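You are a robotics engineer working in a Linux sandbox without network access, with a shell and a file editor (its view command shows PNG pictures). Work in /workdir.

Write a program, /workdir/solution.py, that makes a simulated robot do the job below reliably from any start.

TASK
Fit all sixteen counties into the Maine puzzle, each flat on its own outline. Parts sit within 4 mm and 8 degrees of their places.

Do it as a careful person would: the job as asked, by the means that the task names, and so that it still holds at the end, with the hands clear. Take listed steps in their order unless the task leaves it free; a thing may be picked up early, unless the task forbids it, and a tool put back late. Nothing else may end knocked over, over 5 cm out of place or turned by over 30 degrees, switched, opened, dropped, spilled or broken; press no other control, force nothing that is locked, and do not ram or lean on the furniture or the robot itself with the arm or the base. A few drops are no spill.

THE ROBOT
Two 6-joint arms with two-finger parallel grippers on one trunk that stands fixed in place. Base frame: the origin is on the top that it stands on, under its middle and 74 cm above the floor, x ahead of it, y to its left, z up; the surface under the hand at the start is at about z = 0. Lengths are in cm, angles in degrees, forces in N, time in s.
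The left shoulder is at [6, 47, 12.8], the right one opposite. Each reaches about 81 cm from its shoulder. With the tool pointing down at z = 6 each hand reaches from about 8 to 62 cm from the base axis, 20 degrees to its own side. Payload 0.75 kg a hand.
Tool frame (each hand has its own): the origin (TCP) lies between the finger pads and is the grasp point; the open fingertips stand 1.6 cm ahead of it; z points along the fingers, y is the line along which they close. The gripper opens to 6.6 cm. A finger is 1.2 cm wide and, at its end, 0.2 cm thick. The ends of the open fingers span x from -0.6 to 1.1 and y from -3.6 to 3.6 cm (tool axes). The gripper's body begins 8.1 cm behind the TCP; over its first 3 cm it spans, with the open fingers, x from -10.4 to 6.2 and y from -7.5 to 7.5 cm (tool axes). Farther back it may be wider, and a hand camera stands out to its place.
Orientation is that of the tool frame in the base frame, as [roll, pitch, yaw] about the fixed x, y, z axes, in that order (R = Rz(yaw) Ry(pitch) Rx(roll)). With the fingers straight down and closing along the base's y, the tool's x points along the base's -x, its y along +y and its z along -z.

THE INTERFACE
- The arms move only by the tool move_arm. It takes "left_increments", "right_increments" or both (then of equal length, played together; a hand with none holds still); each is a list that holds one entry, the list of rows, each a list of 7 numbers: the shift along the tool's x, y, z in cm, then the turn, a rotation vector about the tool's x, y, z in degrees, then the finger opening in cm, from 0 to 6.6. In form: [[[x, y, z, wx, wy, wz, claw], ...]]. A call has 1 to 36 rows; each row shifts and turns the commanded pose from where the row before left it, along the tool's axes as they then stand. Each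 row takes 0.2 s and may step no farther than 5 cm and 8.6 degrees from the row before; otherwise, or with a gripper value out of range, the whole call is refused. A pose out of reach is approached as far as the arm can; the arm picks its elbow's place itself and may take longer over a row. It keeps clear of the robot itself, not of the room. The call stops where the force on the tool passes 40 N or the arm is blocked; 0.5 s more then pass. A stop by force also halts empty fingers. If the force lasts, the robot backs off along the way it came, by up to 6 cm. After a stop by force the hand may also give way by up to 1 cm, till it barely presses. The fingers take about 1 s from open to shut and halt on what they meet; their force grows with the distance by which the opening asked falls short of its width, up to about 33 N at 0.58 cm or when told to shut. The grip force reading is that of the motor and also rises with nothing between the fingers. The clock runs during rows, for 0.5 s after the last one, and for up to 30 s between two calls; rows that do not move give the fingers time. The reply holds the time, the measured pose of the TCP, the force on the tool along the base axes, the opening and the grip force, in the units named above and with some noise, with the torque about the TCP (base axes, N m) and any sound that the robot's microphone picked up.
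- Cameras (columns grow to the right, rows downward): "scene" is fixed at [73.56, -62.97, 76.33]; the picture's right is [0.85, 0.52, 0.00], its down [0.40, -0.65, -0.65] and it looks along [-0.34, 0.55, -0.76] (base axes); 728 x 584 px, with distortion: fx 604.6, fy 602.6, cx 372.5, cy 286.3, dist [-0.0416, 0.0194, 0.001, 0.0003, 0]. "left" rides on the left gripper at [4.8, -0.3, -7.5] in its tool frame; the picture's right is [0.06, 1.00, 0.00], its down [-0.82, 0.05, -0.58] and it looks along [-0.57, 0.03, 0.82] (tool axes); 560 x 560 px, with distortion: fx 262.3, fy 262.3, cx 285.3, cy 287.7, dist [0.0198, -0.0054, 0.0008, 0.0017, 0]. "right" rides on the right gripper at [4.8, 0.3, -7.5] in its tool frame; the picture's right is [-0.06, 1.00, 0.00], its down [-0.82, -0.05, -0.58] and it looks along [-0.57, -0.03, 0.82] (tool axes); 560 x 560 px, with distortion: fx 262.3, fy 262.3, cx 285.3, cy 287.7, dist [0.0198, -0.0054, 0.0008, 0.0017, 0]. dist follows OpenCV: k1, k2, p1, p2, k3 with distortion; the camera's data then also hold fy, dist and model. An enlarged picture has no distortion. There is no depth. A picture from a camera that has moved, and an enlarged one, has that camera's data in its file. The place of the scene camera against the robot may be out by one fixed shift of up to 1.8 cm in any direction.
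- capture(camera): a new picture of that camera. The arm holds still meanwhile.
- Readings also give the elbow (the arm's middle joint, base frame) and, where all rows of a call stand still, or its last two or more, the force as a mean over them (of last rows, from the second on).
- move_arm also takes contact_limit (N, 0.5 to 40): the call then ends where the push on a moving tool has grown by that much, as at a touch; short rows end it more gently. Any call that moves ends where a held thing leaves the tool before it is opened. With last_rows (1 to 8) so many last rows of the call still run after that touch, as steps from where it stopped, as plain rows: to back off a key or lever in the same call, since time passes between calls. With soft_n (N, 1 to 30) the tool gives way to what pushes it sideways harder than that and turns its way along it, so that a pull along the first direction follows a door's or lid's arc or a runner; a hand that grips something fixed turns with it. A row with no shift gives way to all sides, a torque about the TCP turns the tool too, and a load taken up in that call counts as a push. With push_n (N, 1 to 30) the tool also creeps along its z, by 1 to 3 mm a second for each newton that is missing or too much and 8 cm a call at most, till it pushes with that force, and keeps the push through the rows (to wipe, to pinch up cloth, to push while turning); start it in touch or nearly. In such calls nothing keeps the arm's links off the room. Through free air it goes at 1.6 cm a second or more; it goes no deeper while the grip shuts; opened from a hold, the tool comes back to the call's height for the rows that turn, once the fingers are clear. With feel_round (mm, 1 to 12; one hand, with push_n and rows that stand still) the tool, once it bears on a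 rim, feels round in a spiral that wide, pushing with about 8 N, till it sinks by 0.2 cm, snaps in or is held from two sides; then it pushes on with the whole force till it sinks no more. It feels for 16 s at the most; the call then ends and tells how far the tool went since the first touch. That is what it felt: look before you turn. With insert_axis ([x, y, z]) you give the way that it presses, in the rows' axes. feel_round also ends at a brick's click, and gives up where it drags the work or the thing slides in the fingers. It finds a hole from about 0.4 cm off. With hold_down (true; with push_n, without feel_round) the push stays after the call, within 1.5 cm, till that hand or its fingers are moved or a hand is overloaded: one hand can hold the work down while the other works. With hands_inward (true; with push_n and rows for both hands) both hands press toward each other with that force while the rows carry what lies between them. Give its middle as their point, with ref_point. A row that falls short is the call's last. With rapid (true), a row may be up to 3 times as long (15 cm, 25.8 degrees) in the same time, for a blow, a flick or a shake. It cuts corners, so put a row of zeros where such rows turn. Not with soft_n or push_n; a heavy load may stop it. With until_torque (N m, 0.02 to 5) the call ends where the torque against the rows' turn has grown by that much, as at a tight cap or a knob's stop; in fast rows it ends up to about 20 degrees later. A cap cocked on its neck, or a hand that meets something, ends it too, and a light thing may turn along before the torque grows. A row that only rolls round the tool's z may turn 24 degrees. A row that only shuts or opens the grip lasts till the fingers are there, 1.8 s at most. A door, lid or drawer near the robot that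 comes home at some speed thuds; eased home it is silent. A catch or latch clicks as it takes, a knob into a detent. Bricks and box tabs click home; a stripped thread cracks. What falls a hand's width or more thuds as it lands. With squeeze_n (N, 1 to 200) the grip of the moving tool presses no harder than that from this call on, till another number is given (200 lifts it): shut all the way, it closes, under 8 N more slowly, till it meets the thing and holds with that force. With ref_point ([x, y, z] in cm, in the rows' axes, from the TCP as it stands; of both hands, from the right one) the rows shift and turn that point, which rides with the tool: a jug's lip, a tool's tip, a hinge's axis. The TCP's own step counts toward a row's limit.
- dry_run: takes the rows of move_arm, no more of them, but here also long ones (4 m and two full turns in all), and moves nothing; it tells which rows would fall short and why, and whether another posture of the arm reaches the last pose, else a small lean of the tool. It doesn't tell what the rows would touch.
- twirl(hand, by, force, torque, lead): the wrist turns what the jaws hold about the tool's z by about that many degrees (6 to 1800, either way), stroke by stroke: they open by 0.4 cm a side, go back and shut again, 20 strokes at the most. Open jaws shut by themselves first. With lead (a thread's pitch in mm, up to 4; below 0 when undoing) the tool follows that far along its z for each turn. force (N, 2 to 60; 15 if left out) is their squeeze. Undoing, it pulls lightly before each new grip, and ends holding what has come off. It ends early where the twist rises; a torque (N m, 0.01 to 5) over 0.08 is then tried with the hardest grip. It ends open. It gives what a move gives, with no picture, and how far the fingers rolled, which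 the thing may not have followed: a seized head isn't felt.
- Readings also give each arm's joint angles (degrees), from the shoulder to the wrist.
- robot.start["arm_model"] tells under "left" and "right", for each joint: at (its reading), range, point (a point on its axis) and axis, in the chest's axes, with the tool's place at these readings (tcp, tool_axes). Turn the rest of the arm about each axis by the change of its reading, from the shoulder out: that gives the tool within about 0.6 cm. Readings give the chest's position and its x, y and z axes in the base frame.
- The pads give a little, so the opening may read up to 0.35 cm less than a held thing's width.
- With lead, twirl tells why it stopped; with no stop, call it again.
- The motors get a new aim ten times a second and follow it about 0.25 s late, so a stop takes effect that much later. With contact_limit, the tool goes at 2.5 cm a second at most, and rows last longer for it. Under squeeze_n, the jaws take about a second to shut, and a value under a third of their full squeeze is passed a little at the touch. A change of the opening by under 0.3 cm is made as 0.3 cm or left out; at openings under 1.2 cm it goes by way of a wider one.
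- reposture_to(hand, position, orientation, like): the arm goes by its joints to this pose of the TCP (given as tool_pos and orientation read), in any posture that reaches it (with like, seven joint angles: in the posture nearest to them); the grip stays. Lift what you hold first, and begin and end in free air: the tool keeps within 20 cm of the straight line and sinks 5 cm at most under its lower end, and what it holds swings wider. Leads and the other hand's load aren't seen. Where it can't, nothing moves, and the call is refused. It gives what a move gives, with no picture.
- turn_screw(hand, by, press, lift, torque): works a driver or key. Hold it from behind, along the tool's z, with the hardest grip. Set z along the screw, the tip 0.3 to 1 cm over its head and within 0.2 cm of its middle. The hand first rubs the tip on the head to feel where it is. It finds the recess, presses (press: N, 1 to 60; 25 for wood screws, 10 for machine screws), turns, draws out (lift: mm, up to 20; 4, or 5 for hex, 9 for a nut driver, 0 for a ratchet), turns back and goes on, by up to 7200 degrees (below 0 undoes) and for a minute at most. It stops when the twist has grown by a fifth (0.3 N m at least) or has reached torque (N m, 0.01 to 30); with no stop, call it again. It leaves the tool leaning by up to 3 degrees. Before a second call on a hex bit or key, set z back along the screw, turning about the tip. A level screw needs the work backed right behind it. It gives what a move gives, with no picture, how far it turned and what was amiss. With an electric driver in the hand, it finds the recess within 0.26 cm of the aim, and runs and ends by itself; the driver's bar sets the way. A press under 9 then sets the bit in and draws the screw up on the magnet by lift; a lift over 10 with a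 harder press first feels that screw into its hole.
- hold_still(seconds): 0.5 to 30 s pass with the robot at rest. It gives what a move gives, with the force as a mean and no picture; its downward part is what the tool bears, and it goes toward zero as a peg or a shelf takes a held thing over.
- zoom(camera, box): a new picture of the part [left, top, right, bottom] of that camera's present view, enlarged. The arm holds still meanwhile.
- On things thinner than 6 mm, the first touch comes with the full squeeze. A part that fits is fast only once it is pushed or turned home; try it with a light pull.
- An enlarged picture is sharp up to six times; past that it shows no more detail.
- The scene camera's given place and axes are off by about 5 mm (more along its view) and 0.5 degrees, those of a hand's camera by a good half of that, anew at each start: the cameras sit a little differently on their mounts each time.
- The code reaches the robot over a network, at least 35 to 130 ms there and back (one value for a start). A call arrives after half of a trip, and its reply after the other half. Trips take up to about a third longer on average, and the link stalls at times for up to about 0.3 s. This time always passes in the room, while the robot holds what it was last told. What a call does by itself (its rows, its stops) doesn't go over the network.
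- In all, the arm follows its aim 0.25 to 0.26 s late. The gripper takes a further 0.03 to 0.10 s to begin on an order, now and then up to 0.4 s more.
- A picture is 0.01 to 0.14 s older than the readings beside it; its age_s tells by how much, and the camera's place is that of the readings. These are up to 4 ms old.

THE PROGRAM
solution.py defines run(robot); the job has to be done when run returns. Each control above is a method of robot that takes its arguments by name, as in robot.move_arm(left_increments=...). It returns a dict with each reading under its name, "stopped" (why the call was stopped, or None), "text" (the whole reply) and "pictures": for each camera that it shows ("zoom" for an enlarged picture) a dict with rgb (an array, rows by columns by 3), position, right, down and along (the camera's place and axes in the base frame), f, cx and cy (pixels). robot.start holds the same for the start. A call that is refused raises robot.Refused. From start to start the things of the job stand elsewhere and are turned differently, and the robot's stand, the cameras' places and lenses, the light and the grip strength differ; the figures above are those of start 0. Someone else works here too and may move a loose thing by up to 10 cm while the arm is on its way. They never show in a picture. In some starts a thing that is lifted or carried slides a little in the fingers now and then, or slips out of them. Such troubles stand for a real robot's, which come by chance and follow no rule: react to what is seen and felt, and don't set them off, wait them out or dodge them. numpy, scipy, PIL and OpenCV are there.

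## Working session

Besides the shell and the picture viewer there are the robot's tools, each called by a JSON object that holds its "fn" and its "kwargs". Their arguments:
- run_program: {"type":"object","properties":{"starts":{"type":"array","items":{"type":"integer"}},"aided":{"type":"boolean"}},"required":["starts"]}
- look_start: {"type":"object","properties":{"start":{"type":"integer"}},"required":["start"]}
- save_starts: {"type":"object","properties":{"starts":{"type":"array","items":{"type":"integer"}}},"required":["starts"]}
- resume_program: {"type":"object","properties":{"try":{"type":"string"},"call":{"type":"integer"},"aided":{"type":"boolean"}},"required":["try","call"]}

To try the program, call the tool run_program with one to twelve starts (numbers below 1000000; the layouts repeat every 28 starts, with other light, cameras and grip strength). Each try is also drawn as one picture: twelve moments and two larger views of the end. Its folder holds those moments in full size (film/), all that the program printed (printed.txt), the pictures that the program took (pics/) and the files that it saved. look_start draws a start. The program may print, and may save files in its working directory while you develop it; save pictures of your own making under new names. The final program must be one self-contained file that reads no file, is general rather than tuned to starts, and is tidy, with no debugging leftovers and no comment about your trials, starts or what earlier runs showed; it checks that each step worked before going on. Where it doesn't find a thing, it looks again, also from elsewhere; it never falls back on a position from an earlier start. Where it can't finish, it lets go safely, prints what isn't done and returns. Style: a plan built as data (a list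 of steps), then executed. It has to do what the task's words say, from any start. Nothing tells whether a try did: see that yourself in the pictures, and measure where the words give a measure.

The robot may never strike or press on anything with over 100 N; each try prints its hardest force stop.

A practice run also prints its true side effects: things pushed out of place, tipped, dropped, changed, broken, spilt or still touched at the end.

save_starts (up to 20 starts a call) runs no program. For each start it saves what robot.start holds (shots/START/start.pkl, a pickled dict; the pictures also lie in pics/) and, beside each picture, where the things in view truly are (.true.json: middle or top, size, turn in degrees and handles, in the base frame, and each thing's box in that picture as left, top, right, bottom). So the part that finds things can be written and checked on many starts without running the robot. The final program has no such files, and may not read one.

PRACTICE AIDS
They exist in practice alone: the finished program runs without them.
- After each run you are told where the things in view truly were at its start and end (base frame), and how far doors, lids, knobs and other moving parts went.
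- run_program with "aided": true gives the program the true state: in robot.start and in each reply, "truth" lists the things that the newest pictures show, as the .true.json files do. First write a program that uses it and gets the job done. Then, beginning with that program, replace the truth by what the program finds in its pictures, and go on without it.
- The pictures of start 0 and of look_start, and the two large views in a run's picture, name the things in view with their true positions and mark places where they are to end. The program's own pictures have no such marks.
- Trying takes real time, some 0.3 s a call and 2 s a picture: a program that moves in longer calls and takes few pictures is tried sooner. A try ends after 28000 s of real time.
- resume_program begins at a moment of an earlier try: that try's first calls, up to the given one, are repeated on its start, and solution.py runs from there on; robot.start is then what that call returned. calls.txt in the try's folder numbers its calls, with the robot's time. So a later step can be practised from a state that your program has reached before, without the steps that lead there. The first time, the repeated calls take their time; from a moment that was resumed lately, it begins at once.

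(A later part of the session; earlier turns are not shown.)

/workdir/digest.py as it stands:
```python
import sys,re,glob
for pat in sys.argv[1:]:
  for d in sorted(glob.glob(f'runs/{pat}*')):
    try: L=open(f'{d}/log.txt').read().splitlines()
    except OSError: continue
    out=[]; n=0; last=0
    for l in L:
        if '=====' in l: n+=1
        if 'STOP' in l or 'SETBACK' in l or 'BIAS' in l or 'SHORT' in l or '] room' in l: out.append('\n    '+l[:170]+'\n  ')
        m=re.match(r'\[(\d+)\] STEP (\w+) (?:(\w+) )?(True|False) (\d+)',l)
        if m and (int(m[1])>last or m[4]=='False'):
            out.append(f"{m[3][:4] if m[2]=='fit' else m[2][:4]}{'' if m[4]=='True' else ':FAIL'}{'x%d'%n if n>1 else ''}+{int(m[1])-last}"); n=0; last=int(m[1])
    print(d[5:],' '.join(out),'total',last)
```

View /workdir/runs/034_start1021/film.png

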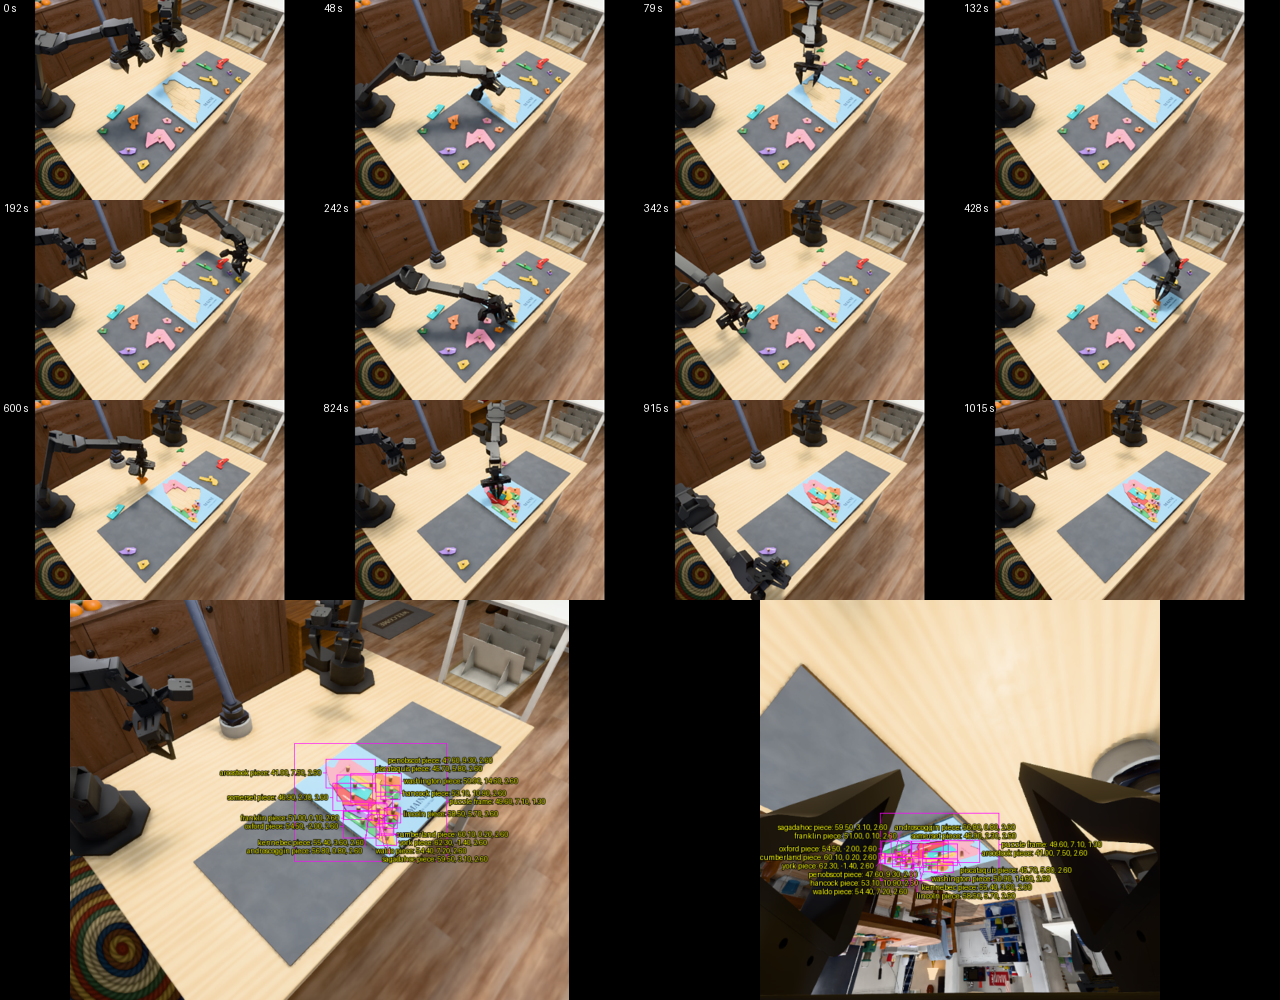

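{"fn": "run_program", "kwargs": {"starts": [1023,1024,1025,1026,1028,1029,1030,1031,1032,1033,1034,1035]}}

```text
start 1023: the program ran to its end; ended at 1071 s after 750 calls; force stops 0; side effects: none; picture: runs/035_start1023/film.png
truly, at the start (base frame, cm): puzzle frame middle [44.5, 2.0, 1.3], turned 90.0 degrees; aroostook piece middle [52.8, -27.0, 1.9], turned 76.0 degrees; somerset piece middle [48.4, 39.3, 1.9], turned 62.0 degrees; piscataquis piece middle [37.7, -16.5, 1.9], turned 115.0 degrees; penobscot piece middle [46.1, 22.9, 1.9], turned 114.0 degrees; washington piece middle [26.5, -34.4, 1.8], turned -95.0 degrees; oxford piece middle [28.7, 25.5, 1.9], turned -4.0 degrees; franklin piece middle [44.7, -39.1, 1.9], turned -119.0 degrees; hancock piece middle [34.0, 37.5, 1.9], turned 89.0 degrees; kennebec piece middle [54.5, -40.2, 1.9], turned 159.0 degrees; waldo piece middle [35.0, 28.5, 1.9], turned -44.0 degrees; cumberland piece middle [48.1, -15.8, 1.9], turned 92.0 degrees; york piece middle [59.0, 26.0, 1.9], turned 92.0 degrees; androscoggin piece middle [55.7, -15.4, 1.9], turned 122.0 degrees; lincoln piece middle [57.3, 18.4, 1.9], turned 111.0 degrees; sagadahoc piece middle [35.8, -40.0, 1.9], turned 29.0 degrees
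truly, at the end (base frame, cm): puzzle frame middle [44.5, 2.0, 1.3], turned 90.0 degrees; aroostook piece middle [35.9, 2.5, 2.6], turned 90.0 degrees; somerset piece middle [41.8, -2.6, 2.6], turned 89.0 degrees; piscataquis piece middle [40.6, 0.8, 2.6], turned 90.0 degrees; penobscot piece middle [42.5, 4.2, 2.6], turned 90.0 degrees; washington piece middle [45.9, 9.5, 2.6], turned 90.0 degrees; oxford piece middle [49.4, -7.0, 2.6], turned 90.0 degrees; franklin piece middle [45.9, -5.0, 2.6], turned 90.0 degrees; hancock piece middle [48.1, 5.8, 2.6], turned 89.0 degrees; kennebec piece middle [50.3, -1.5, 2.6], turned 90.0 degrees; waldo piece middle [49.5, 2.1, 2.6], turned 90.0 degrees; cumberland piece middle [55.1, -4.8, 2.6], turned 90.0 degrees; york piece middle [57.3, -6.5, 2.6], turned 90.0 degrees; androscoggin piece middle [51.8, -4.3, 2.6], turned 90.0 degrees; lincoln piece middle [53.4, 0.6, 2.6], turned 90.0 degrees; sagadahoc piece middle [54.5, -1.9, 2.6], turned 89.0 degrees
fit York: the fingers missed the knob of York
All sixteen counties are in place.

start 1024: the program ran to its end; ended at 1004 s after 750 calls; force stops 0; side effects: none; picture: runs/035_start1024/film.png
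truly, at the start (base frame, cm): puzzle frame middle [49.1, 1.5, 1.3], turned 91.0 degrees; aroostook piece middle [57.7, -27.4, 1.9], turned 77.0 degrees; somerset piece middle [51.0, 42.8, 1.9], turned -11.0 degrees; piscataquis piece middle [41.9, -20.6, 1.9], turned 105.0 degrees; penobscot piece middle [47.0, 22.1, 1.9], turned -7.0 degrees; washington piece middle [34.0, -35.8, 1.9], turned 12.0 degrees; oxford piece middle [37.2, 37.5, 1.9], turned 155.0 degrees; franklin piece middle [52.2, -38.4, 1.9], turned 65.0 degrees; hancock piece middle [30.4, 26.8, 1.7], turned -70.0 degrees; kennebec piece middle [62.6, -35.3, 1.9], turned 56.0 degrees; waldo piece middle [33.8, 17.9, 1.9], turned -11.0 degrees; cumberland piece middle [52.9, -16.2, 1.9], turned 93.0 degrees; york piece middle [59.6, 29.7, 1.9], turned 54.0 degrees; androscoggin piece middle [60.5, -15.7, 1.9], turned 122.0 degrees; lincoln piece middle [62.4, 21.0, 1.9], turned 47.0 degrees; sagadahoc piece middle [43.1, -40.0, 1.9], turned 100.0 degrees
truly, at the end (base frame, cm): puzzle frame middle [49.2, 1.6, 1.3], turned 91.0 degrees; aroostook piece middle [40.5, 1.9, 2.6], turned 91.0 degrees; somerset piece middle [46.5, -3.0, 2.6], turned 91.0 degrees; piscataquis piece middle [45.3, 0.4, 2.6], turned 91.0 degrees; penobscot piece middle [47.2, 3.8, 2.6], turned 91.0 degrees; washington piece middle [50.4, 9.1, 2.6], turned 91.0 degrees; oxford piece middle [54.2, -7.4, 2.6], turned 91.0 degrees; franklin piece middle [50.6, -5.5, 2.6], turned 90.0 degrees; hancock piece middle [52.7, 5.4, 2.6], turned 91.0 degrees; kennebec piece middle [55.1, -1.9, 2.6], turned 95.0 degrees; waldo piece middle [54.0, 1.8, 2.6], turned 91.0 degrees; cumberland piece middle [59.9, -5.1, 2.6], turned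 91.0 degrees; york piece middle [62.0, -6.7, 2.6], turned 91.0 degrees; androscoggin piece middle [56.6, -4.5, 2.6], turned 90.0 degrees; lincoln piece middle [58.0, 0.4, 2.6], turned 90.0 degrees; sagadahoc piece middle [59.2, -2.1, 2.6], turned 90.0 degrees
All sixteen counties are in place.

start 1025: the program ran to its end; ended at 1034 s after 745 calls; force stops 0; side effects: none; picture: runs/035_start1025/film.png
truly, at the start (base frame, cm): puzzle frame middle [49.5, 7.0, 1.3], turned 90.0 degrees; aroostook piece middle [57.8, -22.0, 1.9], turned 76.0 degrees; somerset piece middle [43.6, 46.6, 1.9], turned 133.0 degrees; piscataquis piece middle [43.7, -12.3, 1.9], turned -172.0 degrees; penobscot piece middle [51.1, 27.9, 1.9], turned 114.0 degrees; washington piece middle [23.5, -24.5, 1.3], turned 88.0 degrees; oxford piece middle [42.0, 36.4, 1.9], turned 93.0 degrees; franklin piece middle [45.0, -33.7, 1.9], turned 164.0 degrees; hancock piece middle [29.8, 42.9, 1.6], turned -82.0 degrees; kennebec piece middle [62.6, -29.9, 1.9], turned 55.0 degrees; waldo piece middle [32.0, 31.8, 1.8], turned -124.0 degrees; cumberland piece middle [53.1, -10.8, 1.9], turned 92.0 degrees; york piece middle [62.0, 32.3, 1.9], turned -18.0 degrees; androscoggin piece middle [60.7, -10.4, 1.9], turned 122.0 degrees; lincoln piece middle [55.4, 47.0, 1.9], turned -168.0 degrees; sagadahoc piece middle [37.9, -35.4, 1.9], turned -101.0 degrees
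truly, at the end (base frame, cm): puzzle frame middle [49.5, 7.0, 1.3], turned 90.0 degrees; aroostook piece middle [40.9, 7.5, 2.6], turned 90.0 degrees; somerset piece middle [46.8, 2.4, 2.6], turned 90.0 degrees; piscataquis piece middle [45.6, 5.8, 2.6], turned 90.0 degrees; penobscot piece middle [47.6, 9.2, 2.6], turned 91.0 degrees; washington piece middle [50.9, 14.5, 2.6], turned 90.0 degrees; oxford piece middle [54.5, -2.0, 2.6], turned 90.0 degrees; franklin piece middle [50.9, 0.0, 2.6], turned 90.0 degrees; hancock piece middle [53.1, 10.8, 2.6], turned 90.0 degrees; kennebec piece middle [55.3, 3.5, 2.6], turned 90.0 degrees; waldo piece middle [54.4, 7.1, 2.6], turned 90.0 degrees; cumberland piece middle [60.1, 0.2, 2.6], turned 90.0 degrees; york piece middle [62.3, -1.5, 2.6], turned 90.0 degrees; androscoggin piece middle [56.8, 0.8, 2.6], turned 90.0 degrees; lincoln piece middle [58.5, 5.6, 2.6], turned 89.0 degrees; sagadahoc piece middle [59.5, 3.1, 2.6], turned 90.0 degrees
fit Penobscot: Penobscot is gone
All sixteen counties are in place.

start 1026: the program ran to its end; ended at 1093 s after 788 calls; force stops 0; side effects: none; picture: runs/035_start1026/film.png
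truly, at the start (base frame, cm): puzzle frame middle [49.5, 7.0, 1.3], turned 90.0 degrees; aroostook piece middle [57.8, -22.0, 1.9], turned 76.0 degrees; somerset piece middle [53.7, 50.4, 1.9], turned 27.0 degrees; piscataquis piece middle [35.5, -14.1, 1.9], turned 116.0 degrees; penobscot piece middle [51.1, 27.9, 1.9], turned 114.0 degrees; washington piece middle [36.0, -26.7, 1.9], turned -176.0 degrees; oxford piece middle [36.6, 23.7, 1.9], turned -77.0 degrees; franklin piece middle [45.7, -26.4, 1.9], turned -171.0 degrees; hancock piece middle [37.9, 32.8, 1.9], turned 11.0 degrees; kennebec piece middle [65.7, -33.8, 1.9], turned -127.0 degrees; waldo piece middle [22.1, 43.1, 1.3], turned -115.0 degrees; cumberland piece middle [53.1, -10.8, 1.9], turned 92.0 degrees; york piece middle [62.5, 33.0, 1.9], turned -123.0 degrees; androscoggin piece middle [60.7, -10.4, 1.9], turned 122.0 degrees; lincoln piece middle [62.0, 24.3, 1.9], turned 110.0 degrees; sagadahoc piece middle [43.0, -34.5, 1.9], turned 99.0 degrees
truly, at the end (base frame, cm): puzzle frame middle [49.5, 7.0, 1.3], turned 90.0 degrees; aroostook piece middle [40.9, 7.5, 2.6], turned 90.0 degrees; somerset piece middle [46.8, 2.4, 2.6], turned 90.0 degrees; piscataquis piece middle [45.6, 5.8, 2.6], turned 90.0 degrees; penobscot piece middle [47.5, 9.2, 2.6], turned 90.0 degrees; washington piece middle [50.9, 14.5, 2.6], turned 90.0 degrees; oxford piece middle [54.4, -2.0, 2.6], turned 90.0 degrees; franklin piece middle [50.8, 0.0, 2.6], turned 90.0 degrees; hancock piece middle [53.1, 10.8, 2.6], turned 90.0 degrees; kennebec piece middle [55.4, 3.6, 2.6], turned 90.0 degrees; waldo piece middle [54.4, 7.1, 2.6], turned 90.0 degrees; cumberland piece middle [60.1, 0.2, 2.6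], turned 90.0 degrees; york piece middle [62.2, -1.6, 2.6], turned 90.0 degrees; androscoggin piece middle [56.8, 0.7, 2.6], turned 90.0 degrees; lincoln piece middle [58.4, 5.7, 2.6], turned 89.0 degrees; sagadahoc piece middle [59.5, 3.2, 2.6], turned 90.0 degrees
fit York: York is gone
All sixteen counties are in place.

start 1028: the program ran to its end; ended at 1163 s after 790 calls; force stops 0; side effects: none; picture: runs/035_start1028/film.png
truly, at the start (base frame, cm): puzzle frame middle [49.8, -3.7, 1.3], turned 91.0 degrees; aroostook piece middle [58.7, -32.5, 1.9], turned 77.0 degrees; somerset piece middle [52.9, 33.7, 1.9], turned 63.0 degrees; piscataquis piece middle [36.9, -25.3, 1.9], turned 99.0 degrees; penobscot piece middle [50.9, 17.3, 1.9], turned 115.0 degrees; washington piece middle [41.4, -37.4, 1.9], turned 126.0 degrees; oxford piece middle [41.7, 25.5, 1.9], turned 94.0 degrees; franklin piece middle [54.3, -45.3, 1.9], turned 117.0 degrees; hancock piece middle [38.6, 31.6, 1.9], turned 90.0 degrees; kennebec piece middle [62.2, -44.8, 1.9], turned -100.0 degrees; waldo piece middle [34.8, 14.9, 1.9], turned 2.0 degrees; cumberland piece middle [53.7, -21.4, 1.9], turned 93.0 degrees; york piece middle [64.3, 29.4, 1.9], turned 155.0 degrees; androscoggin piece middle [59.8, -19.7, 1.9], turned 75.0 degrees; lincoln piece middle [63.7, 20.5, 1.9], turned 169.0 degrees; sagadahoc piece middle [44.2, -45.3, 1.9], turned 100.0 degrees
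truly, at the end (base frame, cm): puzzle frame middle [49.8, -3.6, 1.3], turned 91.0 degrees; aroostook piece middle [41.2, -3.4, 2.6], turned 91.0 degrees; somerset piece middle [47.2, -8.4, 2.6], turned 91.0 degrees; piscataquis piece middle [45.9, -4.9, 2.6], turned 91.0 degrees; penobscot piece middle [47.9, -1.5, 2.6], turned 92.0 degrees; washington piece middle [51.0, 3.9, 2.6], turned 91.0 degrees; oxford piece middle [54.9, -12.6, 2.6], turned 91.0 degrees; franklin piece middle [51.2, -10.7, 2.6], turned 91.0 degrees; hancock piece middle [53.3, 0.2, 2.6], turned 91.0 degrees; kennebec piece middle [55.6, -7.0, 2.6], turned 91.0 degrees; waldo piece middle [54.7, -3.4, 2.6], turned 91.0 degrees; cumberland piece middle [60.5, -10.2, 2.6], turned 91.0 degrees; york piece middle [62.7, -11.9, 2.6], turned 92.0 degrees; androscoggin piece middle [57.2, -9.8, 2.6], turned 91.0 degrees; lincoln piece middle [58.7, -4.8, 2.6], turned 90.0 degrees; sagadahoc piece middle [59.8, -7.4, 2.6], turned 91.0 degrees
All sixteen counties are in place.

start 1029: the program ran to its end; ended at 1090 s after 774 calls; force stops 0; side effects: none; picture: runs/035_start1029/film.png
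truly, at the start (base frame, cm): puzzle frame middle [48.9, 6.4, 1.3], turned 91.0 degrees; aroostook piece middle [57.5, -22.5, 1.9], turned 77.0 degrees; somerset piece middle [52.4, 43.7, 1.9], turned 63.0 degrees; piscataquis piece middle [42.7, -10.3, 1.9], turned -86.0 degrees; penobscot piece middle [50.3, 27.4, 1.9], turned 114.0 degrees; washington piece middle [32.6, -27.1, 1.9], turned 4.0 degrees; oxford piece middle [41.1, 35.7, 1.9], turned 93.0 degrees; franklin piece middle [52.0, -33.6, 1.9], turned 65.0 degrees; hancock piece middle [38.0, 41.8, 1.9], turned 89.0 degrees; kennebec piece middle [62.6, -33.1, 1.9], turned -93.0 degrees; waldo piece middle [29.9, 43.2, 1.6], turned 20.0 degrees; cumberland piece middle [53.1, -10.0, 1.9], turned 58.0 degrees; york piece middle [59.4, 34.6, 1.9], turned 54.0 degrees; androscoggin piece middle [62.0, -11.9, 1.9], turned 96.0 degrees; lincoln piece middle [65.4, 25.4, 1.9], turned -147.0 degrees; sagadahoc piece middle [39.4, -35.3, 1.9], turned -78.0 degrees
truly, at the end (base frame, cm): puzzle frame middle [48.9, 6.4, 1.3], turned 91.0 degrees; aroostook piece middle [40.2, 6.8, 2.6], turned 91.0 degrees; somerset piece middle [46.2, 1.8, 2.6], turned 90.0 degrees; piscataquis piece middle [45.0, 5.1, 2.6], turned 90.0 degrees; penobscot piece middle [46.9, 8.7, 2.6], turned 91.0 degrees; washington piece middle [50.1, 13.9, 2.6], turned 90.0 degrees; oxford piece middle [54.0, -2.6, 2.6], turned 91.0 degrees; franklin piece middle [50.3, -0.6, 2.6], turned 91.0 degrees; hancock piece middle [52.4, 10.3, 2.6], turned 91.0 degrees; kennebec piece middle [54.7, 2.9, 2.6], turned 90.0 degrees; waldo piece middle [53.7, 6.5, 2.6], turned 90.0 degrees; cumberland piece middle [59.5, -0.3, 2.6], turned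 91.0 degrees; york piece middle [61.7, -1.9, 2.6], turned 91.0 degrees; androscoggin piece middle [56.1, 0.2, 2.6], turned 90.0 degrees; lincoln piece middle [57.8, 5.1, 2.6], turned 89.0 degrees; sagadahoc piece middle [58.8, 2.6, 2.6], turned 91.0 degrees
fit Lincoln: the fingers missed the knob of Lincoln
fit Lincoln: Lincoln lies otherwise than it did
fit Lincoln: out of reach
All sixteen counties are in place.

start 1030: the program ran to its end; ended at 1225 s after 780 calls; force stops 0; side effects: none; picture: runs/035_start1030/film.png
truly, at the start (base frame, cm): puzzle frame middle [46.7, 7.9, 1.3], turned 92.0 degrees; aroostook piece middle [55.8, -20.9, 1.9], turned 78.0 degrees; somerset piece middle [48.4, 49.0, 1.9], turned -172.0 degrees; piscataquis piece middle [18.3, -28.2, 1.3], turned -26.0 degrees; penobscot piece middle [47.7, 28.9, 1.9], turned 115.0 degrees; washington piece middle [37.8, -20.4, 1.9], turned -2.0 degrees; oxford piece middle [38.4, 37.1, 1.9], turned 94.0 degrees; franklin piece middle [50.5, -32.0, 1.9], turned 66.0 degrees; hancock piece middle [27.0, 39.6, 1.6], turned -1.0 degrees; kennebec piece middle [60.8, -28.6, 1.9], turned 57.0 degrees; waldo piece middle [35.7, 43.9, 1.9], turned -127.0 degrees; cumberland piece middle [50.8, -9.7, 1.9], turned 94.0 degrees; york piece middle [60.5, 31.9, 1.9], turned -160.0 degrees; androscoggin piece middle [62.6, -7.9, 1.9], turned -51.0 degrees; lincoln piece middle [62.4, 42.5, 1.9], turned 8.0 degrees; sagadahoc piece middle [37.0, -31.8, 1.9], turned 112.0 degrees
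truly, at the end (base frame, cm): puzzle frame middle [46.7, 8.0, 1.3], turned 92.0 degrees; aroostook piece middle [38.1, 8.2, 2.6], turned 92.0 degrees; somerset piece middle [44.1, 3.2, 2.6], turned 92.0 degrees; piscataquis piece middle [42.9, 6.7, 2.6], turned 92.0 degrees; penobscot piece middle [44.7, 10.1, 2.6], turned 92.0 degrees; washington piece middle [47.8, 15.5, 2.6], turned 92.0 degrees; oxford piece middle [52.0, -0.9, 2.6], turned 92.0 degrees; franklin piece middle [48.3, 1.1, 2.6], turned 91.0 degrees; hancock piece middle [50.1, 11.9, 2.6], turned 92.0 degrees; kennebec piece middle [52.6, 4.7, 2.6], turned 91.0 degrees; waldo piece middle [51.7, 8.2, 2.6], turned 91.0 degrees; cumberland piece middle [57.5, 1.5, 2.6], turned 92.0 degrees; york piece middle [59.7, -0.2, 2.6], turned 92.0 degrees; androscoggin piece middle [54.1, 1.9, 2.6], turned 92.0 degrees; lincoln piece middle [55.7, 6.8, 2.6], turned 90.0 degrees; sagadahoc piece middle [56.7, 4.4, 2.6], turned 91.0 degrees
fit Penobscot: Penobscot is gone
All sixteen counties are in place.

start 1031: the program ran to its end; ended at 986 s after 738 calls; force stops 0; side effects: none; picture: runs/035_start1031/film.png
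truly, at the start (base frame, cm): puzzle frame middle [43.4, 2.5, 1.3], turned 92.0 degrees; aroostook piece middle [52.8, -26.2, 1.9], turned 78.0 degrees; somerset piece middle [48.7, 35.8, 1.9], turned 5.0 degrees; piscataquis piece middle [38.0, -18.3, 1.9], turned -45.0 degrees; penobscot piece middle [43.7, 21.1, 1.9], turned 92.0 degrees; washington piece middle [30.0, -31.7, 1.9], turned 23.0 degrees; oxford piece middle [23.5, 27.7, 1.7], turned -140.0 degrees; franklin piece middle [47.6, -37.4, 1.9], turned 66.0 degrees; hancock piece middle [31.6, 37.6, 1.9], turned 91.0 degrees; kennebec piece middle [61.2, -38.2, 1.9], turned -5.0 degrees; waldo piece middle [31.8, 29.2, 1.9], turned -119.0 degrees; cumberland piece middle [47.7, -15.1, 1.9], turned 94.0 degrees; york piece middle [57.6, 35.5, 1.9], turned 43.0 degrees; androscoggin piece middle [56.8, -14.7, 1.9], turned -155.0 degrees; lincoln piece middle [58.2, 20.5, 1.9], turned -163.0 degrees; sagadahoc piece middle [38.6, -39.2, 1.9], turned 101.0 degrees
truly, at the end (base frame, cm): puzzle frame middle [43.4, 2.5, 1.3], turned 92.0 degrees; aroostook piece middle [34.8, 2.7, 2.6], turned 92.0 degrees; somerset piece middle [41.0, -2.3, 2.6], turned 92.0 degrees; piscataquis piece middle [39.6, 1.2, 2.6], turned 92.0 degrees; penobscot piece middle [41.5, 4.7, 2.6], turned 93.0 degrees; washington piece middle [44.5, 10.1, 2.6], turned 92.0 degrees; oxford piece middle [48.8, -6.3, 2.6], turned 92.0 degrees; franklin piece middle [45.0, -4.5, 2.6], turned 92.0 degrees; hancock piece middle [46.8, 6.5, 2.6], turned 92.0 degrees; kennebec piece middle [49.5, -0.9, 2.6], turned 93.0 degrees; waldo piece middle [48.4, 2.8, 2.6], turned 92.0 degrees; cumberland piece middle [54.3, -3.9, 2.6], turned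 92.0 degrees; york piece middle [56.5, -5.5, 2.6], turned 92.0 degrees; androscoggin piece middle [50.9, -3.5, 2.6], turned 92.0 degrees; lincoln piece middle [52.4, 1.5, 2.6], turned 92.0 degrees; sagadahoc piece middle [53.5, -0.9, 2.6], turned 92.0 degrees
fit Cumberland: Cumberland lies otherwise than it did
All sixteen counties are in place.

start 1032: the program ran to its end; ended at 851 s after 660 calls; force stops 0; side effects: none; picture: runs/035_start1032/film.png
truly, at the start (base frame, cm): puzzle frame middle [33.7, 2.2, 1.3], turned 89.0 degrees; aroostook piece middle [41.5, -27.0, 1.9], turned 75.0 degrees; somerset piece middle [38.3, 44.5, 1.9], turned 5.0 degrees; piscataquis piece middle [27.0, -23.5, 1.9], turned 168.0 degrees; penobscot piece middle [35.6, 23.1, 1.9], turned 113.0 degrees; washington piece middle [9.1, -25.8, 1.3], turned -33.0 degrees; oxford piece middle [14.6, 27.5, 1.6], turned -152.0 degrees; franklin piece middle [35.7, -37.9, 1.9], turned 63.0 degrees; hancock piece middle [23.4, 34.8, 1.9], turned 158.0 degrees; kennebec piece middle [45.6, -39.5, 1.9], turned -11.0 degrees; waldo piece middle [23.2, 19.1, 1.9], turned 105.0 degrees; cumberland piece middle [37.0, -15.6, 1.9], turned 91.0 degrees; york piece middle [50.9, 28.7, 1.9], turned -48.0 degrees; androscoggin piece middle [44.6, -15.3, 1.9], turned 121.0 degrees; lincoln piece middle [37.6, 34.1, 1.9], turned -48.0 degrees; sagadahoc piece middle [21.2, -37.9, 1.9], turned -59.0 degrees
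truly, at the end (base frame, cm): puzzle frame middle [33.7, 2.2, 1.3], turned 89.0 degrees; aroostook piece middle [25.1, 2.8, 2.6], turned 89.0 degrees; somerset piece middle [31.0, -2.4, 2.6], turned 89.0 degrees; piscataquis piece middle [29.8, 1.0, 2.6], turned 89.0 degrees; penobscot piece middle [31.8, 4.5, 2.6], turned 89.0 degrees; washington piece middle [35.2, 9.7, 2.6], turned 89.0 degrees; oxford piece middle [38.6, -6.9, 2.6], turned 89.0 degrees; franklin piece middle [34.9, -4.8, 2.6], turned 89.0 degrees; hancock piece middle [37.3, 6.0, 2.6], turned 89.0 degrees; kennebec piece middle [39.6, -1.3, 2.6], turned 89.0 degrees; waldo piece middle [38.7, 2.2, 2.6], turned 89.0 degrees; cumberland piece middle [44.2, -4.8, 2.6], turned 90.0 degrees; york piece middle [46.3, -6.5, 2.6], turned 90.0 degrees; androscoggin piece middle [40.9, -4.2, 2.6], turned 90.0 degrees; lincoln piece middle [42.6, 0.7, 2.6], turned 89.0 degrees; sagadahoc piece middle [43.6, -1.8, 2.6], turned 89.0 degrees
All sixteen counties are in place.

start 1033: the program ran to its end; ended at 1203 s after 809 calls; force stops 0; side effects: none; picture: runs/035_start1033/film.png
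truly, at the start (base frame, cm): puzzle frame middle [50.1, 2.2, 1.3], turned 90.0 degrees; aroostook piece middle [58.5, -26.8, 1.9], turned 76.0 degrees; somerset piece middle [50.2, 45.4, 1.9], turned -13.0 degrees; piscataquis piece middle [41.1, -18.0, 1.9], turned -54.0 degrees; penobscot piece middle [51.7, 23.1, 1.9], turned 114.0 degrees; washington piece middle [41.1, -31.4, 1.9], turned 125.0 degrees; oxford piece middle [36.8, 32.7, 1.9], turned -167.0 degrees; franklin piece middle [52.9, -37.8, 1.9], turned 64.0 degrees; hancock piece middle [24.4, 27.7, 1.3], turned 2.0 degrees; kennebec piece middle [65.7, -37.9, 1.9], turned -159.0 degrees; waldo piece middle [19.7, 38.1, 1.3], turned 110.0 degrees; cumberland piece middle [53.7, -15.6, 1.9], turned 92.0 degrees; york piece middle [64.2, 35.9, 1.9], turned 145.0 degrees; androscoggin piece middle [65.4, -15.5, 1.9], turned 32.0 degrees; lincoln piece middle [65.6, 22.1, 1.9], turned 140.0 degrees; sagadahoc piece middle [38.8, -39.1, 1.9], turned -89.0 degrees
truly, at the end (base frame, cm): puzzle frame middle [50.2, 2.2, 1.3], turned 90.0 degrees; aroostook piece middle [41.5, 2.7, 2.6], turned 90.0 degrees; somerset piece middle [47.5, -2.5, 2.6], turned 90.0 degrees; piscataquis piece middle [46.3, 1.0, 2.6], turned 90.0 degrees; penobscot piece middle [48.2, 4.5, 2.6], turned 90.0 degrees; washington piece middle [51.4, 9.7, 2.6], turned 90.0 degrees; oxford piece middle [55.2, -6.8, 2.6], turned 90.0 degrees; franklin piece middle [51.5, -4.7, 2.6], turned 90.0 degrees; hancock piece middle [53.7, 6.0, 2.6], turned 89.0 degrees; kennebec piece middle [56.0, -1.3, 2.6], turned 90.0 degrees; waldo piece middle [55.0, 2.3, 2.6], turned 90.0 degrees; cumberland piece middle [60.7, -4.6, 2.6],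 turned 91.0 degrees; york piece middle [62.9, -6.2, 2.6], turned 90.0 degrees; androscoggin piece middle [57.3, -4.0, 3.0], turned 84.0 degrees; lincoln piece middle [59.1, 0.8, 2.6], turned 89.0 degrees; sagadahoc piece middle [60.1, -1.6, 2.6], turned 90.0 degrees
fit York: York is gone
All sixteen counties are in place.

start 1034: the program ran to its end; ended at 876 s after 680 calls; force stops 0; side effects: none; picture: runs/035_start1034/film.png
truly, at the start (base frame, cm): puzzle frame middle [39.8, 1.4, 1.3], turned 90.0 degrees; aroostook piece middle [48.1, -27.6, 1.9], turned 76.0 degrees; somerset piece middle [41.7, 42.3, 1.9], turned 11.0 degrees; piscataquis piece middle [27.4, -20.0, 1.9], turned -16.0 degrees; penobscot piece middle [38.8, 21.1, 1.9], turned -88.0 degrees; washington piece middle [25.9, -33.1, 1.9], turned -78.0 degrees; oxford piece middle [27.1, 24.7, 1.9], turned 172.0 degrees; franklin piece middle [35.4, -40.7, 1.9], turned -171.0 degrees; hancock piece middle [27.3, 36.9, 1.9], turned -134.0 degrees; kennebec piece middle [52.9, -35.5, 1.9], turned 56.0 degrees; waldo piece middle [14.6, 34.9, 1.3], turned -177.0 degrees; cumberland piece middle [36.1, -17.6, 1.9], turned -4.0 degrees; york piece middle [56.1, 33.2, 1.9], turned -128.0 degrees; androscoggin piece middle [49.1, -15.6, 1.9], turned 160.0 degrees; lincoln piece middle [47.4, 28.5, 1.9], turned 176.0 degrees; sagadahoc piece middle [35.2, -31.0, 1.9], turned 95.0 degrees
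truly, at the end (base frame, cm): puzzle frame middle [39.8, 1.4, 1.3], turned 90.0 degrees; aroostook piece middle [31.2, 1.8, 2.6], turned 90.0 degrees; somerset piece middle [37.1, -3.3, 2.6], turned 90.0 degrees; piscataquis piece middle [35.9, 0.1, 2.6], turned 90.0 degrees; penobscot piece middle [37.8, 3.5, 2.6], turned 90.0 degrees; washington piece middle [41.1, 8.9, 2.6], turned 90.0 degrees; oxford piece middle [44.7, -7.7, 2.6], turned 90.0 degrees; franklin piece middle [41.2, -5.6, 2.6], turned 90.0 degrees; hancock piece middle [43.3, 5.1, 2.6], turned 90.0 degrees; kennebec piece middle [45.6, -2.1, 2.6], turned 90.0 degrees; waldo piece middle [44.7, 1.4, 2.6], turned 90.0 degrees; cumberland piece middle [50.3, -5.5, 2.6], turned 90.0 degrees; york piece middle [52.5, -7.1, 2.6], turned 90.0 degrees; androscoggin piece middle [47.0, -4.9, 2.6], turned 90.0 degrees; lincoln piece middle [48.7, 0.0, 2.6], turned 90.0 degrees; sagadahoc piece middle [49.7, -2.5, 2.6], turned 91.0 degrees
All sixteen counties are in place.

start 1035: the program ran to its end; ended at 1060 s after 775 calls; force stops 0; side effects: none; picture: runs/035_start1035/film.png
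truly, at the start (base frame, cm): puzzle frame middle [49.5, 7.0, 1.3], turned 90.0 degrees; aroostook piece middle [57.8, -22.0, 1.9], turned 76.0 degrees; somerset piece middle [53.2, 46.4, 1.9], turned -17.0 degrees; piscataquis piece middle [30.8, -16.5, 1.8], turned 100.0 degrees; penobscot piece middle [51.1, 27.9, 1.9], turned 114.0 degrees; washington piece middle [40.4, -28.5, 1.9], turned 1.0 degrees; oxford piece middle [42.0, 36.4, 1.9], turned 93.0 degrees; franklin piece middle [52.0, -34.6, 1.9], turned -11.0 degrees; hancock piece middle [31.4, 44.4, 1.7], turned -176.0 degrees; kennebec piece middle [62.6, -29.9, 1.9], turned 55.0 degrees; waldo piece middle [29.0, 33.2, 1.3], turned 92.0 degrees; cumberland piece middle [62.5, -10.4, 1.9], turned 4.0 degrees; york piece middle [64.3, 32.9, 1.9], turned 83.0 degrees; androscoggin piece middle [46.4, -10.0, 1.9], turned 4.0 degrees; lincoln piece middle [62.0, 24.3, 1.9], turned 110.0 degrees; sagadahoc piece middle [66.2, -35.6, 1.9], turned 98.0 degrees
truly, at the end (base frame, cm): puzzle frame middle [49.5, 7.0, 1.3], turned 90.0 degrees; aroostook piece middle [40.9, 7.5, 2.6], turned 90.0 degrees; somerset piece middle [46.8, 2.3, 2.6], turned 90.0 degrees; piscataquis piece middle [45.6, 5.8, 2.6], turned 90.0 degrees; penobscot piece middle [47.5, 9.3, 2.6], turned 90.0 degrees; washington piece middle [50.9, 14.5, 2.6], turned 90.0 degrees; oxford piece middle [54.5, -2.0, 2.6], turned 90.0 degrees; franklin piece middle [50.9, 0.0, 2.6], turned 90.0 degrees; hancock piece middle [53.1, 10.8, 2.6], turned 90.0 degrees; kennebec piece middle [55.4, 3.5, 2.6], turned 90.0 degrees; waldo piece middle [54.5, 7.1, 2.6], turned 90.0 degrees; cumberland piece middle [60.1, 0.2, 2.6], turned 90.0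 degrees; york piece middle [62.3, -1.5, 2.6], turned 90.0 degrees; androscoggin piece middle [56.8, 0.7, 2.6], turned 90.0 degrees; lincoln piece middle [58.4, 5.7, 2.6], turned 90.0 degrees; sagadahoc piece middle [59.5, 3.1, 2.6], turned 91.0 degrees
All sixteen counties are in place.
```

```bash
cd /workdir; python digest.py 035 | cut -c1-420; grep -n "Andr" runs/035_start1033/log.txt | cut -c1-200
```

```text
035_start1023 park+2 find+6 bala+2 cali+26 bala+3 cali+26 surv+31 
    [107] SETBACK fit York the fingers missed the knob of York 
   Yorkx3+73 Oxfo+29 Cumb+27 Saga+35 Linc+33 Knox+32 Andr+38 revi+9 Aroo+26 Wash+52 Hanc+38 Peno+33 Pisc+32 Some+35 revi+15 Wald+37 Kenn+45 Fran+28 revi+18 revi+17 park+2 total 750
035_start1024 park+2 find+6 bala+2 cali+26 bala+3 cali+26 surv+19 Yorkx2+51 Oxfox2+47 Cumb+29 Saga+31 Linc+40 Knox+39 Andr+39 revi+9 Aroo+31 Wash+33 Hanc+41 Peno+39 Pisc+28 Some+34 revi+15 Wald+37 Kenn+41 Fran+45 revi+18 revi+17 park+2 total 750
035_start1025 park+2 find+6 bala+2 cali+26 bala+3 cali+26 surv+25 Yorkx2+48 Oxfo+35 Cumb+31 Sagax2+44 Linc+29 Knoxx2+44 Andr+34 revi+9 Aroo+25 Washx2+49 Hanc+33 
    [475] SETBACK fit Penobscot Penobscot is gone 
   Penox2+58 Pisc+29 Some+40 revi+15 Wald+29 Kenn+26 Fran+40 revi+18 revi+17 park+2 total 745
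035_start1026 park+2 find+6 bala+2 cali+26 bala+3 cali+26 surv+20 
    [88] SETBACK fit York York is gone 
   Yorkx3+58 Oxfo+28 Cumb+31 Sagax2+48 Linc+27 Knox+36 Andr+31 revi+9 Aroo+32 Washx2+49 Hanc+39 Peno+37 Pisc+42 Some+41 revi+15 Wald+45 Kennx2+59 Fran+39 revi+18 revi+17 park+2 total 788
035_start1028 park+2 find+6 bala+2 cali+26 bala+3 cali+26 surv+19 Yorkx2+49 Oxfox2+58 Cumb+38 Saga+31 Lincx2+49 Knox+37 Andr+28 revi+9 Aroo+37 Wash+34 Hanc+28 Peno+38 Pisc+46 Some+42 revi+15 Wald+31 Kennx2+52 Fran+47 revi+18 revi+17 park+2 total 790
035_start1029 park+2 find+6 bala+2 cali+26 bala+3 cali+26 surv+24 York+27 Oxfo+36 Cumb+32 Saga+28 
    [226] SETBACK fit Lincoln the fingers missed the knob of Lincoln 
   
    [240] SETBACK fit Lincoln Lincoln lies otherwise than it did 
   
    [249] SETBACK fit Lincoln out of reach 
   Lincx5+83 Knox+38 Andr+31 revi+9 Aroo+32 Washx2+49 Hanc+40 Peno+31 Piscx2+55 Some+28 revi+15 Wald+33 Kennx2+54 Fran+27 revi+18 revi+17 park+2 total 774
035_start1030 park+2 find+6 bala+2 cali+26 bala+3 cali+26 surv+71 York+32 Oxfo+38 Cumb+31 Sagax2+41 Linc+27 
    [305] room 0.047 {'Lincoln': np.float64(0.077)} 
   Knoxx2+52 Andrx2+48 revi+9 Aroo+30 Washx2+44 Hanc+27 
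    [519] SETBACK fit Penobscot Penobscot is gone 
   Penox2+47 Pisc+30 Some+38 revi+15 Wald+37 Kenn+31 Fran+30 revi+18 revi+17 park+2 total 780
035_start1031 park+2 find+6 bala+2 cali+26 bala+3 cali+26 surv+19 Yorkx2+49 Oxfo+42 
    [179] SETBACK fit Cumberland Cumberland lies otherwise than it did 
   Cumbx2+36 Saga+35 Linc+34 Knox+38 Andr+32 revi+9 Aroo+32 Wash+39 Hanc+33 Peno+47 Pisc+49 Some+39 revi+15 Wald+36 Kenn+26 Fran+26 revi+18 revi+17 park+2 total 738
035_start1032 park+2 find+6 bala+2 cali+26 bala+3 cali+26 surv+19 York+26 Oxfo+28 Cumb+26 Saga+30 Linc+27 Knox+41 Andr+28 revi+9 Aroo+30 Washx2+42 Hanc+30 Peno+34 Pisc+27 Some+31 revi+15 Wald+41 Kenn+33 Fran+41 revi+18 revi+17 park+2 total 660
035_start1033 park+2 find+6 bala+2 cali+26 bala+3 cali+26 surv+20 
    [103] SETBACK fit York York is gone 
   Yorkx3+62 Oxfox2+49 Cumb+37 Saga+59 Linc+28 Knox+32 Andr+34 revi+9 Aroo+34 Washx2+45 Hanc+28 Peno+34 Pisc+36 Some+38 revi+15 Waldx2+54 Kennx2+49 Fran+39 revi+22 revi+18 park+2 total 809
035_start1034 park+2 find+6 bala+2 cali+26 bala+3 cali+26 surv+20 York+28 Oxfo+31 Cumb+36 Saga+29 Linc+28 Knox+30 Andr+33 revi+9 Aroo+55 Wash+33 Hanc+37 Peno+35 Pisc+34 Some+29 revi+15 Wald+33 Kenn+30 Fran+33 revi+18 revi+17 park+2 total 680
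035_start1035 park+2 find+6 bala+2 cali+26 bala+3 cali+26 surv+25 Yorkx2+49 Oxfo+28 Cumbx2+53 Sagax2+43 Linc+41 Knox+31 Andr+38 revi+9 Aroo+30 Washx2+50 Hanc+35 Peno+46 Pisc+45 Some+36 revi+15 Wald+31 Kenn+31 Fran+37 revi+18 revi+17 park+2 total 775
59:[82] identify Androscoggin scene (78, 1.0, array([-17.66, -15.1 ,   0.6 , -57.83,   0.39]))  <16>
397:[352] ===== Androscoggin right lean 35 cost 4.0 False 
398:[356] identify Androscoggin right (85, 1.0, array([-17.68, -15.07,   0.77, -57.84,   0.23]))  <112>
401:[359] resight Androscoggin 84 1.01 [ 0.35 -0.14 -0.05 -0.  -0.02 0.01]  <113>
405:[364] resight Androscoggin 26 1.0 [ 0.  0.03 -0.08 -0.  -0.03 -0.03]  <114>
439:[386] STEP fit Androscoggin True 617 
447:[395] review Androscoggin 1.0 True True [ 0.43 -0.05 -0.14] 
455:[395] STEP fit Androscoggin True 624 
569:[491]       flat Androscoggin 75 1.0 [-0.81 0.08 0.07] [-0.38 0.15 0.05] 
731:[619] review Androscoggin 1.01 True True [-0.45 0.02 -0.07] 
745:[625] STEP fit Androscoggin True 948 
896:[759]       flat Androscoggin 46 0.63 [-2.45 0.09 -0.3 ] [-2.57 0.23 -0.25] 
904:[762]       flat Androscoggin 40 0.67 [3.98 0.29 0.05] [3.87 0.44 0.09] 
909:[766]       flat Androscoggin 46 0.6 [0.91 0.02 0. ] [4.77 0.45 0.09] 
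921:[776]       flat Androscoggin 49 0.64 [ 0.93 0.02 -0.02] [4.79 0.46 0.07] 
922:[776] review Androscoggin 0.64 False False [ 3.87 0.32 -0.03] 
932:[785] ===== Androscoggin right lean 35 cost 3.5 False 
939:[789] second look Androscoggin True 
947:[789] STEP fit Androscoggin True 1188 
965:[798]       flat Androscoggin 51 0.67 [-1.38 -0.17 0.01] [-3.4 -0.2 -0.2] 
966:[798] review Androscoggin 0.67 True True [-3.4 -0.2 -0.2] 
983:[807] STEP fit Androscoggin True 1196 
```

```bash
cd /workdir && sed -n '835,942p;958,972p' runs/035_start1033/log.txt | cut -c1-200 | grep -v STEP
```

```text
[711] camera 576 0.93 [ 0.15 0.05 0.  -0.04 0.  0.04] elbow 49 
[711] piece 2 88 0.93 vs goal [-0.3 -0.9 -0.23 0.03 -0.02 1.41] change [-0.65 -0.5 -0.33 0.02 -0.01 -0.05]  <218>
[711]  <219>
[711] way in [-0.08 0. ] 0.11 
[711]    e [ 0.3  0.9  0.23 -0.12 0.02 -0.41] 
[712]    e [ 0.  0.04 -0.27 0.05 -0.11 0.09] 
[713]    e [0.25 0.35 0.1 0.01 0.  0.05] 
[713] hover [0.25 0.35 0.1 0.01 0.  0.05] 
[714] lowered [0.05 0.05 0.01 0.05 0.01 0.03] 
[715] frame 52 1.0 [ 0.05 -0.02 0.02] 
[716] camera 622 0.96 [-0.04 -0.01 0.01 0.01 0.01 0.01] elbow 49 
[716] piece 2 84 1.0 vs goal [-1.46 -0.  -0.03 -0.13 -0.01 0.02] change [-1.45 0.05 -0.02 0.01 -0.02 -0.04]  <220>
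[716]  <221>
[716]    e [1.46 0.  0.03 0.13 0.01 0.09] 
[717]    e [ 1.65 0.51 -0.1 -0.05 0.06 0.11] 
[718]    e [ 1.28 0.45 0.11 0.07 -0.07 -0.02] 
[719]    e [ 1.53 0.65 -0.02 -0.04 -0.01 -0.11] 
[720]    e [ 1.55 0.56 -0.16 0.03 -0.06 0.13] 
[721]    e [ 1.57 0.53 -0.16 0.04 -0.06 0.13] 
[723] frame 53 0.98 [ 0.05 -0.02 0.03] 
[724] camera 597 0.95 [ 0.04 -0.03 -0.02 0.  -0.02 -0.02] elbow 50 
[724] piece 2 83 1.0 vs goal [-1.22 -0.23 -0.76 -0.  0.  0.02] change [ 0.45 0.61 -0.64 -0.01 0.02 -0.01]  <222>
[724]  <223>
[727] frame 53 0.98 [ 0.04 -0.02 0.02] 
[728] camera 622 0.95 [-0.05 -0.05 0.03 -0.01 0.02 0. ] elbow 48 
[728] piece 2 112 1.0 vs goal [-0.7  0.18 -0.31 -0.02 0.02 -0.01] change [ 0.53 0.41 0.45 -0.02 0.02 -0.03]  <224>
[728]  <225>
[728] ===== Franklin right lean 20 cost 1.6 False 
[733] identify Franklin right (90, 1.0, array([-40.35,  -3.14,   0.73, -25.93,   0.26]))  <226>
[734]    e [-0.15 0.02 0.06 -0.01 -0.12 0.21] 
[735] resight Franklin 86 1.0 [-0.2 -0.01 0.03 0.02 0.06 0.01]  <227>
[736]    e [ 0.01 0.16 -0.55 -0.16 -0.04 0.03] 
[737]    e [-0.09 -0.34 -0.13 0.05 -0.02 0.12] 
[737] at grasp [-0.09 -0.34 -0.13 0.05 -0.02 0.12] 
[738] width 0.96 
[740] resight Franklin 57 1.0 [-0.01 -0.39 0.26 -0.01 0.01 0.03]  <228>
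[741] track 160 1.0 [ 0.  -0.  -0.01] 
[742]    e [-0.23 -0.33 -0.02 0.2 -0.04 0.32] 
[743]    e [-0.16 -0.03 -0.02 0.1  0.04 0.08] 
[744] frame 47 1.0 [ 0.02 -0.02 -0. ] 
[745] camera 1072 0.98 [ 0.08 0.03 0.01 -0.01 -0.03 0.03] elbow 49 
[745] piece 2 89 0.92 vs goal [ 0.2 -0.55 0.02 -0.06 -0.04 1.34] change [ 0.11 -0.53 0.01 0.  0.01 0.01]  <229>
[745]  <230>
[745] way in [ 0.  -0.03] 0.11 
[745]    e [-0.2  0.55 -0.02 0.06 0.01 -0.34] 
[746]    e [-0.17 1.08 0.09 -0.16 0.05 -0.3 ] 
[747]    e [-0.48 0.04 -0.04 0.17 -0.03 0.22] 
[748]    e [-0.19 0.6 -0.02 -0.  0.07 -0.23] 
[749]    e [-1.01 0.17 -0.08 0.08 -0.17 0.26] 
[750]    e [-0.22 0.45 -0.12 0.02 0.08 -0.25] 
[751]    e [-0.66 0.68 -0.  -0.04 -0.08 0.01] 
[752]    e [-0.34 0.51 -0.07 -0.  0.06 0.06] 
[753]    e [-0.76 0.24 -0.14 0.08 -0.12 0.12] 
[754]    e [-0.48 0.6 -0.04 -0.05 -0.01 0.06] 
[755] hover [-0.51 0.61 -0.04 -0.04 -0.02 0.08] 
[756] lowered [-0.17 0.65 -0.04 -0.14 0.18 -0.57] 
[757] lowered [-0.53 0.38 0.02 -0.12 0.18 -0.55] 
[758] lowered [-1.04 -0.07 -0.05 -0.03 0.  -0.07] 
[759] frame 39 0.97 [ 0.04 -0.02 -0. ] 
[759]       flat Oxford 141 0.99 [ 0.24 -0.06 -0.01] [ 0.15 -0.03 0.02] 
[759]       flat Androscoggin 46 0.63 [-2.45 0.09 -0.3 ] [-2.57 0.23 -0.25] 
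[759]       flat Kennebec 34 0.97 [-0.13 0.04 -0.04] [-0.34 0.02 -0.01] 
[760] camera 786 0.87 [-0.05 0.03 0.04 0.  0.01 0.01] elbow 48 
[760] piece 2 93 0.99 vs goal [-1.09 -1.67 -1.01 0.07 -0.11 0.12] change [-2.12 -1.81 -1.02 0.06 -0.09 -0.04]  <231>
[760]  <232>
[760]    e [ 1.09 1.67 1.01 -0.07 0.11 -0.02] 
[761]    e [ 0.92 1.37 0.07 -0.03 -0.03 -0.01] 
[762] frame 38 1.0 [ 0.04 -0.02 0. ] 
[762]       flat Androscoggin 40 0.67 [3.98 0.29 0.05] [3.87 0.44 0.09] 
[763] camera 791 0.87 [ 0.  -0.04 -0.02 0.01 -0.  0. ] elbow 48 
[763] piece 2 91 0.99 vs goal [-0.59 -1.91 -0.04 0.04 0.04 0.12] change [ 0.3 -0.52 0.01 0.  0.02 0.01]  <233>
[763]  <234>
[766] frame 50 1.0 [ 0.01 -0.02 -0. ] 
[766]       flat Androscoggin 46 0.6 [0.91 0.02 0. ] [4.77 0.45 0.09] 
[767] camera 1234 0.92 [0.02 0.01 0.05 0.06 0.02 0.01] elbow 44 
[767] piece 2 162 0.99 vs goal [-0.1  0.08 -0.01 0.06 0.07 0. ] change [ 0.49 1.99 0.03 0.02 0.03 -0.12]  <235>
[767]  <236>
[769] track 228 1.0 [ 0.02 -0.  0.02] 
[770] review York 0.96 True True [ 0.22 -0.01 -0.14] 
[771] review Oxford 0.99 True True [-0.06 -0.08 -0.06] 
[772] review Cumberland 0.85 True True [ 0.72 -0.11 -0.14] 
[773] review Sagadahoc 0.8 True True [-0.39 0.  -0.08] 
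[774] review Lincoln 0.99 True True [-0.56 -0.01 -0.1 ] 
[775] review Knox 1.0 True True [ 0.62 -0.  -0.09] 
[776]       flat Androscoggin 49 0.64 [ 0.93 0.02 -0.02] [4.79 0.46 0.07] 
[776] review Androscoggin 0.64 False False [ 3.87 0.32 -0.03] 
[777] review Aroostook 1.0 True True [-0.02 0.06 0.07] 
[778] review Washington 1.0 True True [ 0.17 0.11 -0. ] 
[779] review Hancock 0.98 True True [-0.52 0.1 -0.03] 
[780] review Penobscot 1.0 True True [0.23 0.14 0.07] 
[781] review Piscataquis 1.0 True True [-0.2  0.13 0.07] 
[782] review Somerset 1.0 True True [-0.1  0.04 0.15] 
[783] review Waldo 1.0 True True [0.1 0.1 0.04] 
[784] review Kennebec 0.99 True True [-0.35 0.11 0.05] 
[785] review Franklin 0.99 True True [-0.04 0.07 0.05] 
[785] ===== Androscoggin right lean 35 cost 3.5 False 
[788] frame 53 1.0 [-0.  -0.02 0.01] 
[788]       flat Sagadahoc 32 0.89 [ 0.24 0.  -0.05] [-0.16 0.02 -0.06] 
[789] camera 689 0.96 [ 0.  -0.14 -0.06 0.05 -0.03 0.03] elbow 52 
[789] piece 2 46 0.65 vs goal [ 0.46 -1.33 -1.02 0.12 -0.11 0.04] change [ 0.42 -1.34 -4.89 -0.33 -0.17 0.04]  <237>
[789] piece 1 44 0.9 vs goal [-0.21 -0.51 -2.02 0.08 -0.09 0.2 ] change [-0.23 -0.5 -5.88 -0.36 -0.15 0.21]  <238>
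[789]  <239>
[789] second look Androscoggin True 
[792] review York 0.96 True True [ 0.27 -0.01 -0.14] 
[793] review Oxford 0.99 True True [-0.06 -0.08 -0.06] 
[794] review Cumberland 0.88 True True [ 0.63 -0.11 -0.14] 
[795]       flat Sagadahoc 52 0.83 [-0.29 -0.01 0.05] [-0.45 -0.  -0.07] 
[795] review Sagadahoc 0.83 True True [-0.45 -0.  -0.07] 
[796] review Lincoln 0.97 True True [-0.55 -0.01 -0.1 ] 
[797] review Knox 1.0 True True [ 0.61 -0.01 -0.09] 
[798]       flat Androscoggin 51 0.67 [-1.38 -0.17 0.01] [-3.4 -0.2 -0.2] 
[798] review Androscoggin 0.67 True True [-3.4 -0.2 -0.2] 
[799] review Aroostook 1.0 True True [-0.02 0.06 0.07] 
[800] review Washington 1.0 True True [ 0.19 0.1 -0. ] 
[801] review Hancock 0.98 True True [-0.52 0.1 -0.03] 
[802] review Penobscot 1.0 True True [0.23 0.13 0.07] 
[803] review Piscataquis 1.0 True True [-0.19 0.13 0.07] 
[804] review Somerset 1.0 True True [-0.09 0.04 0.15] 
```

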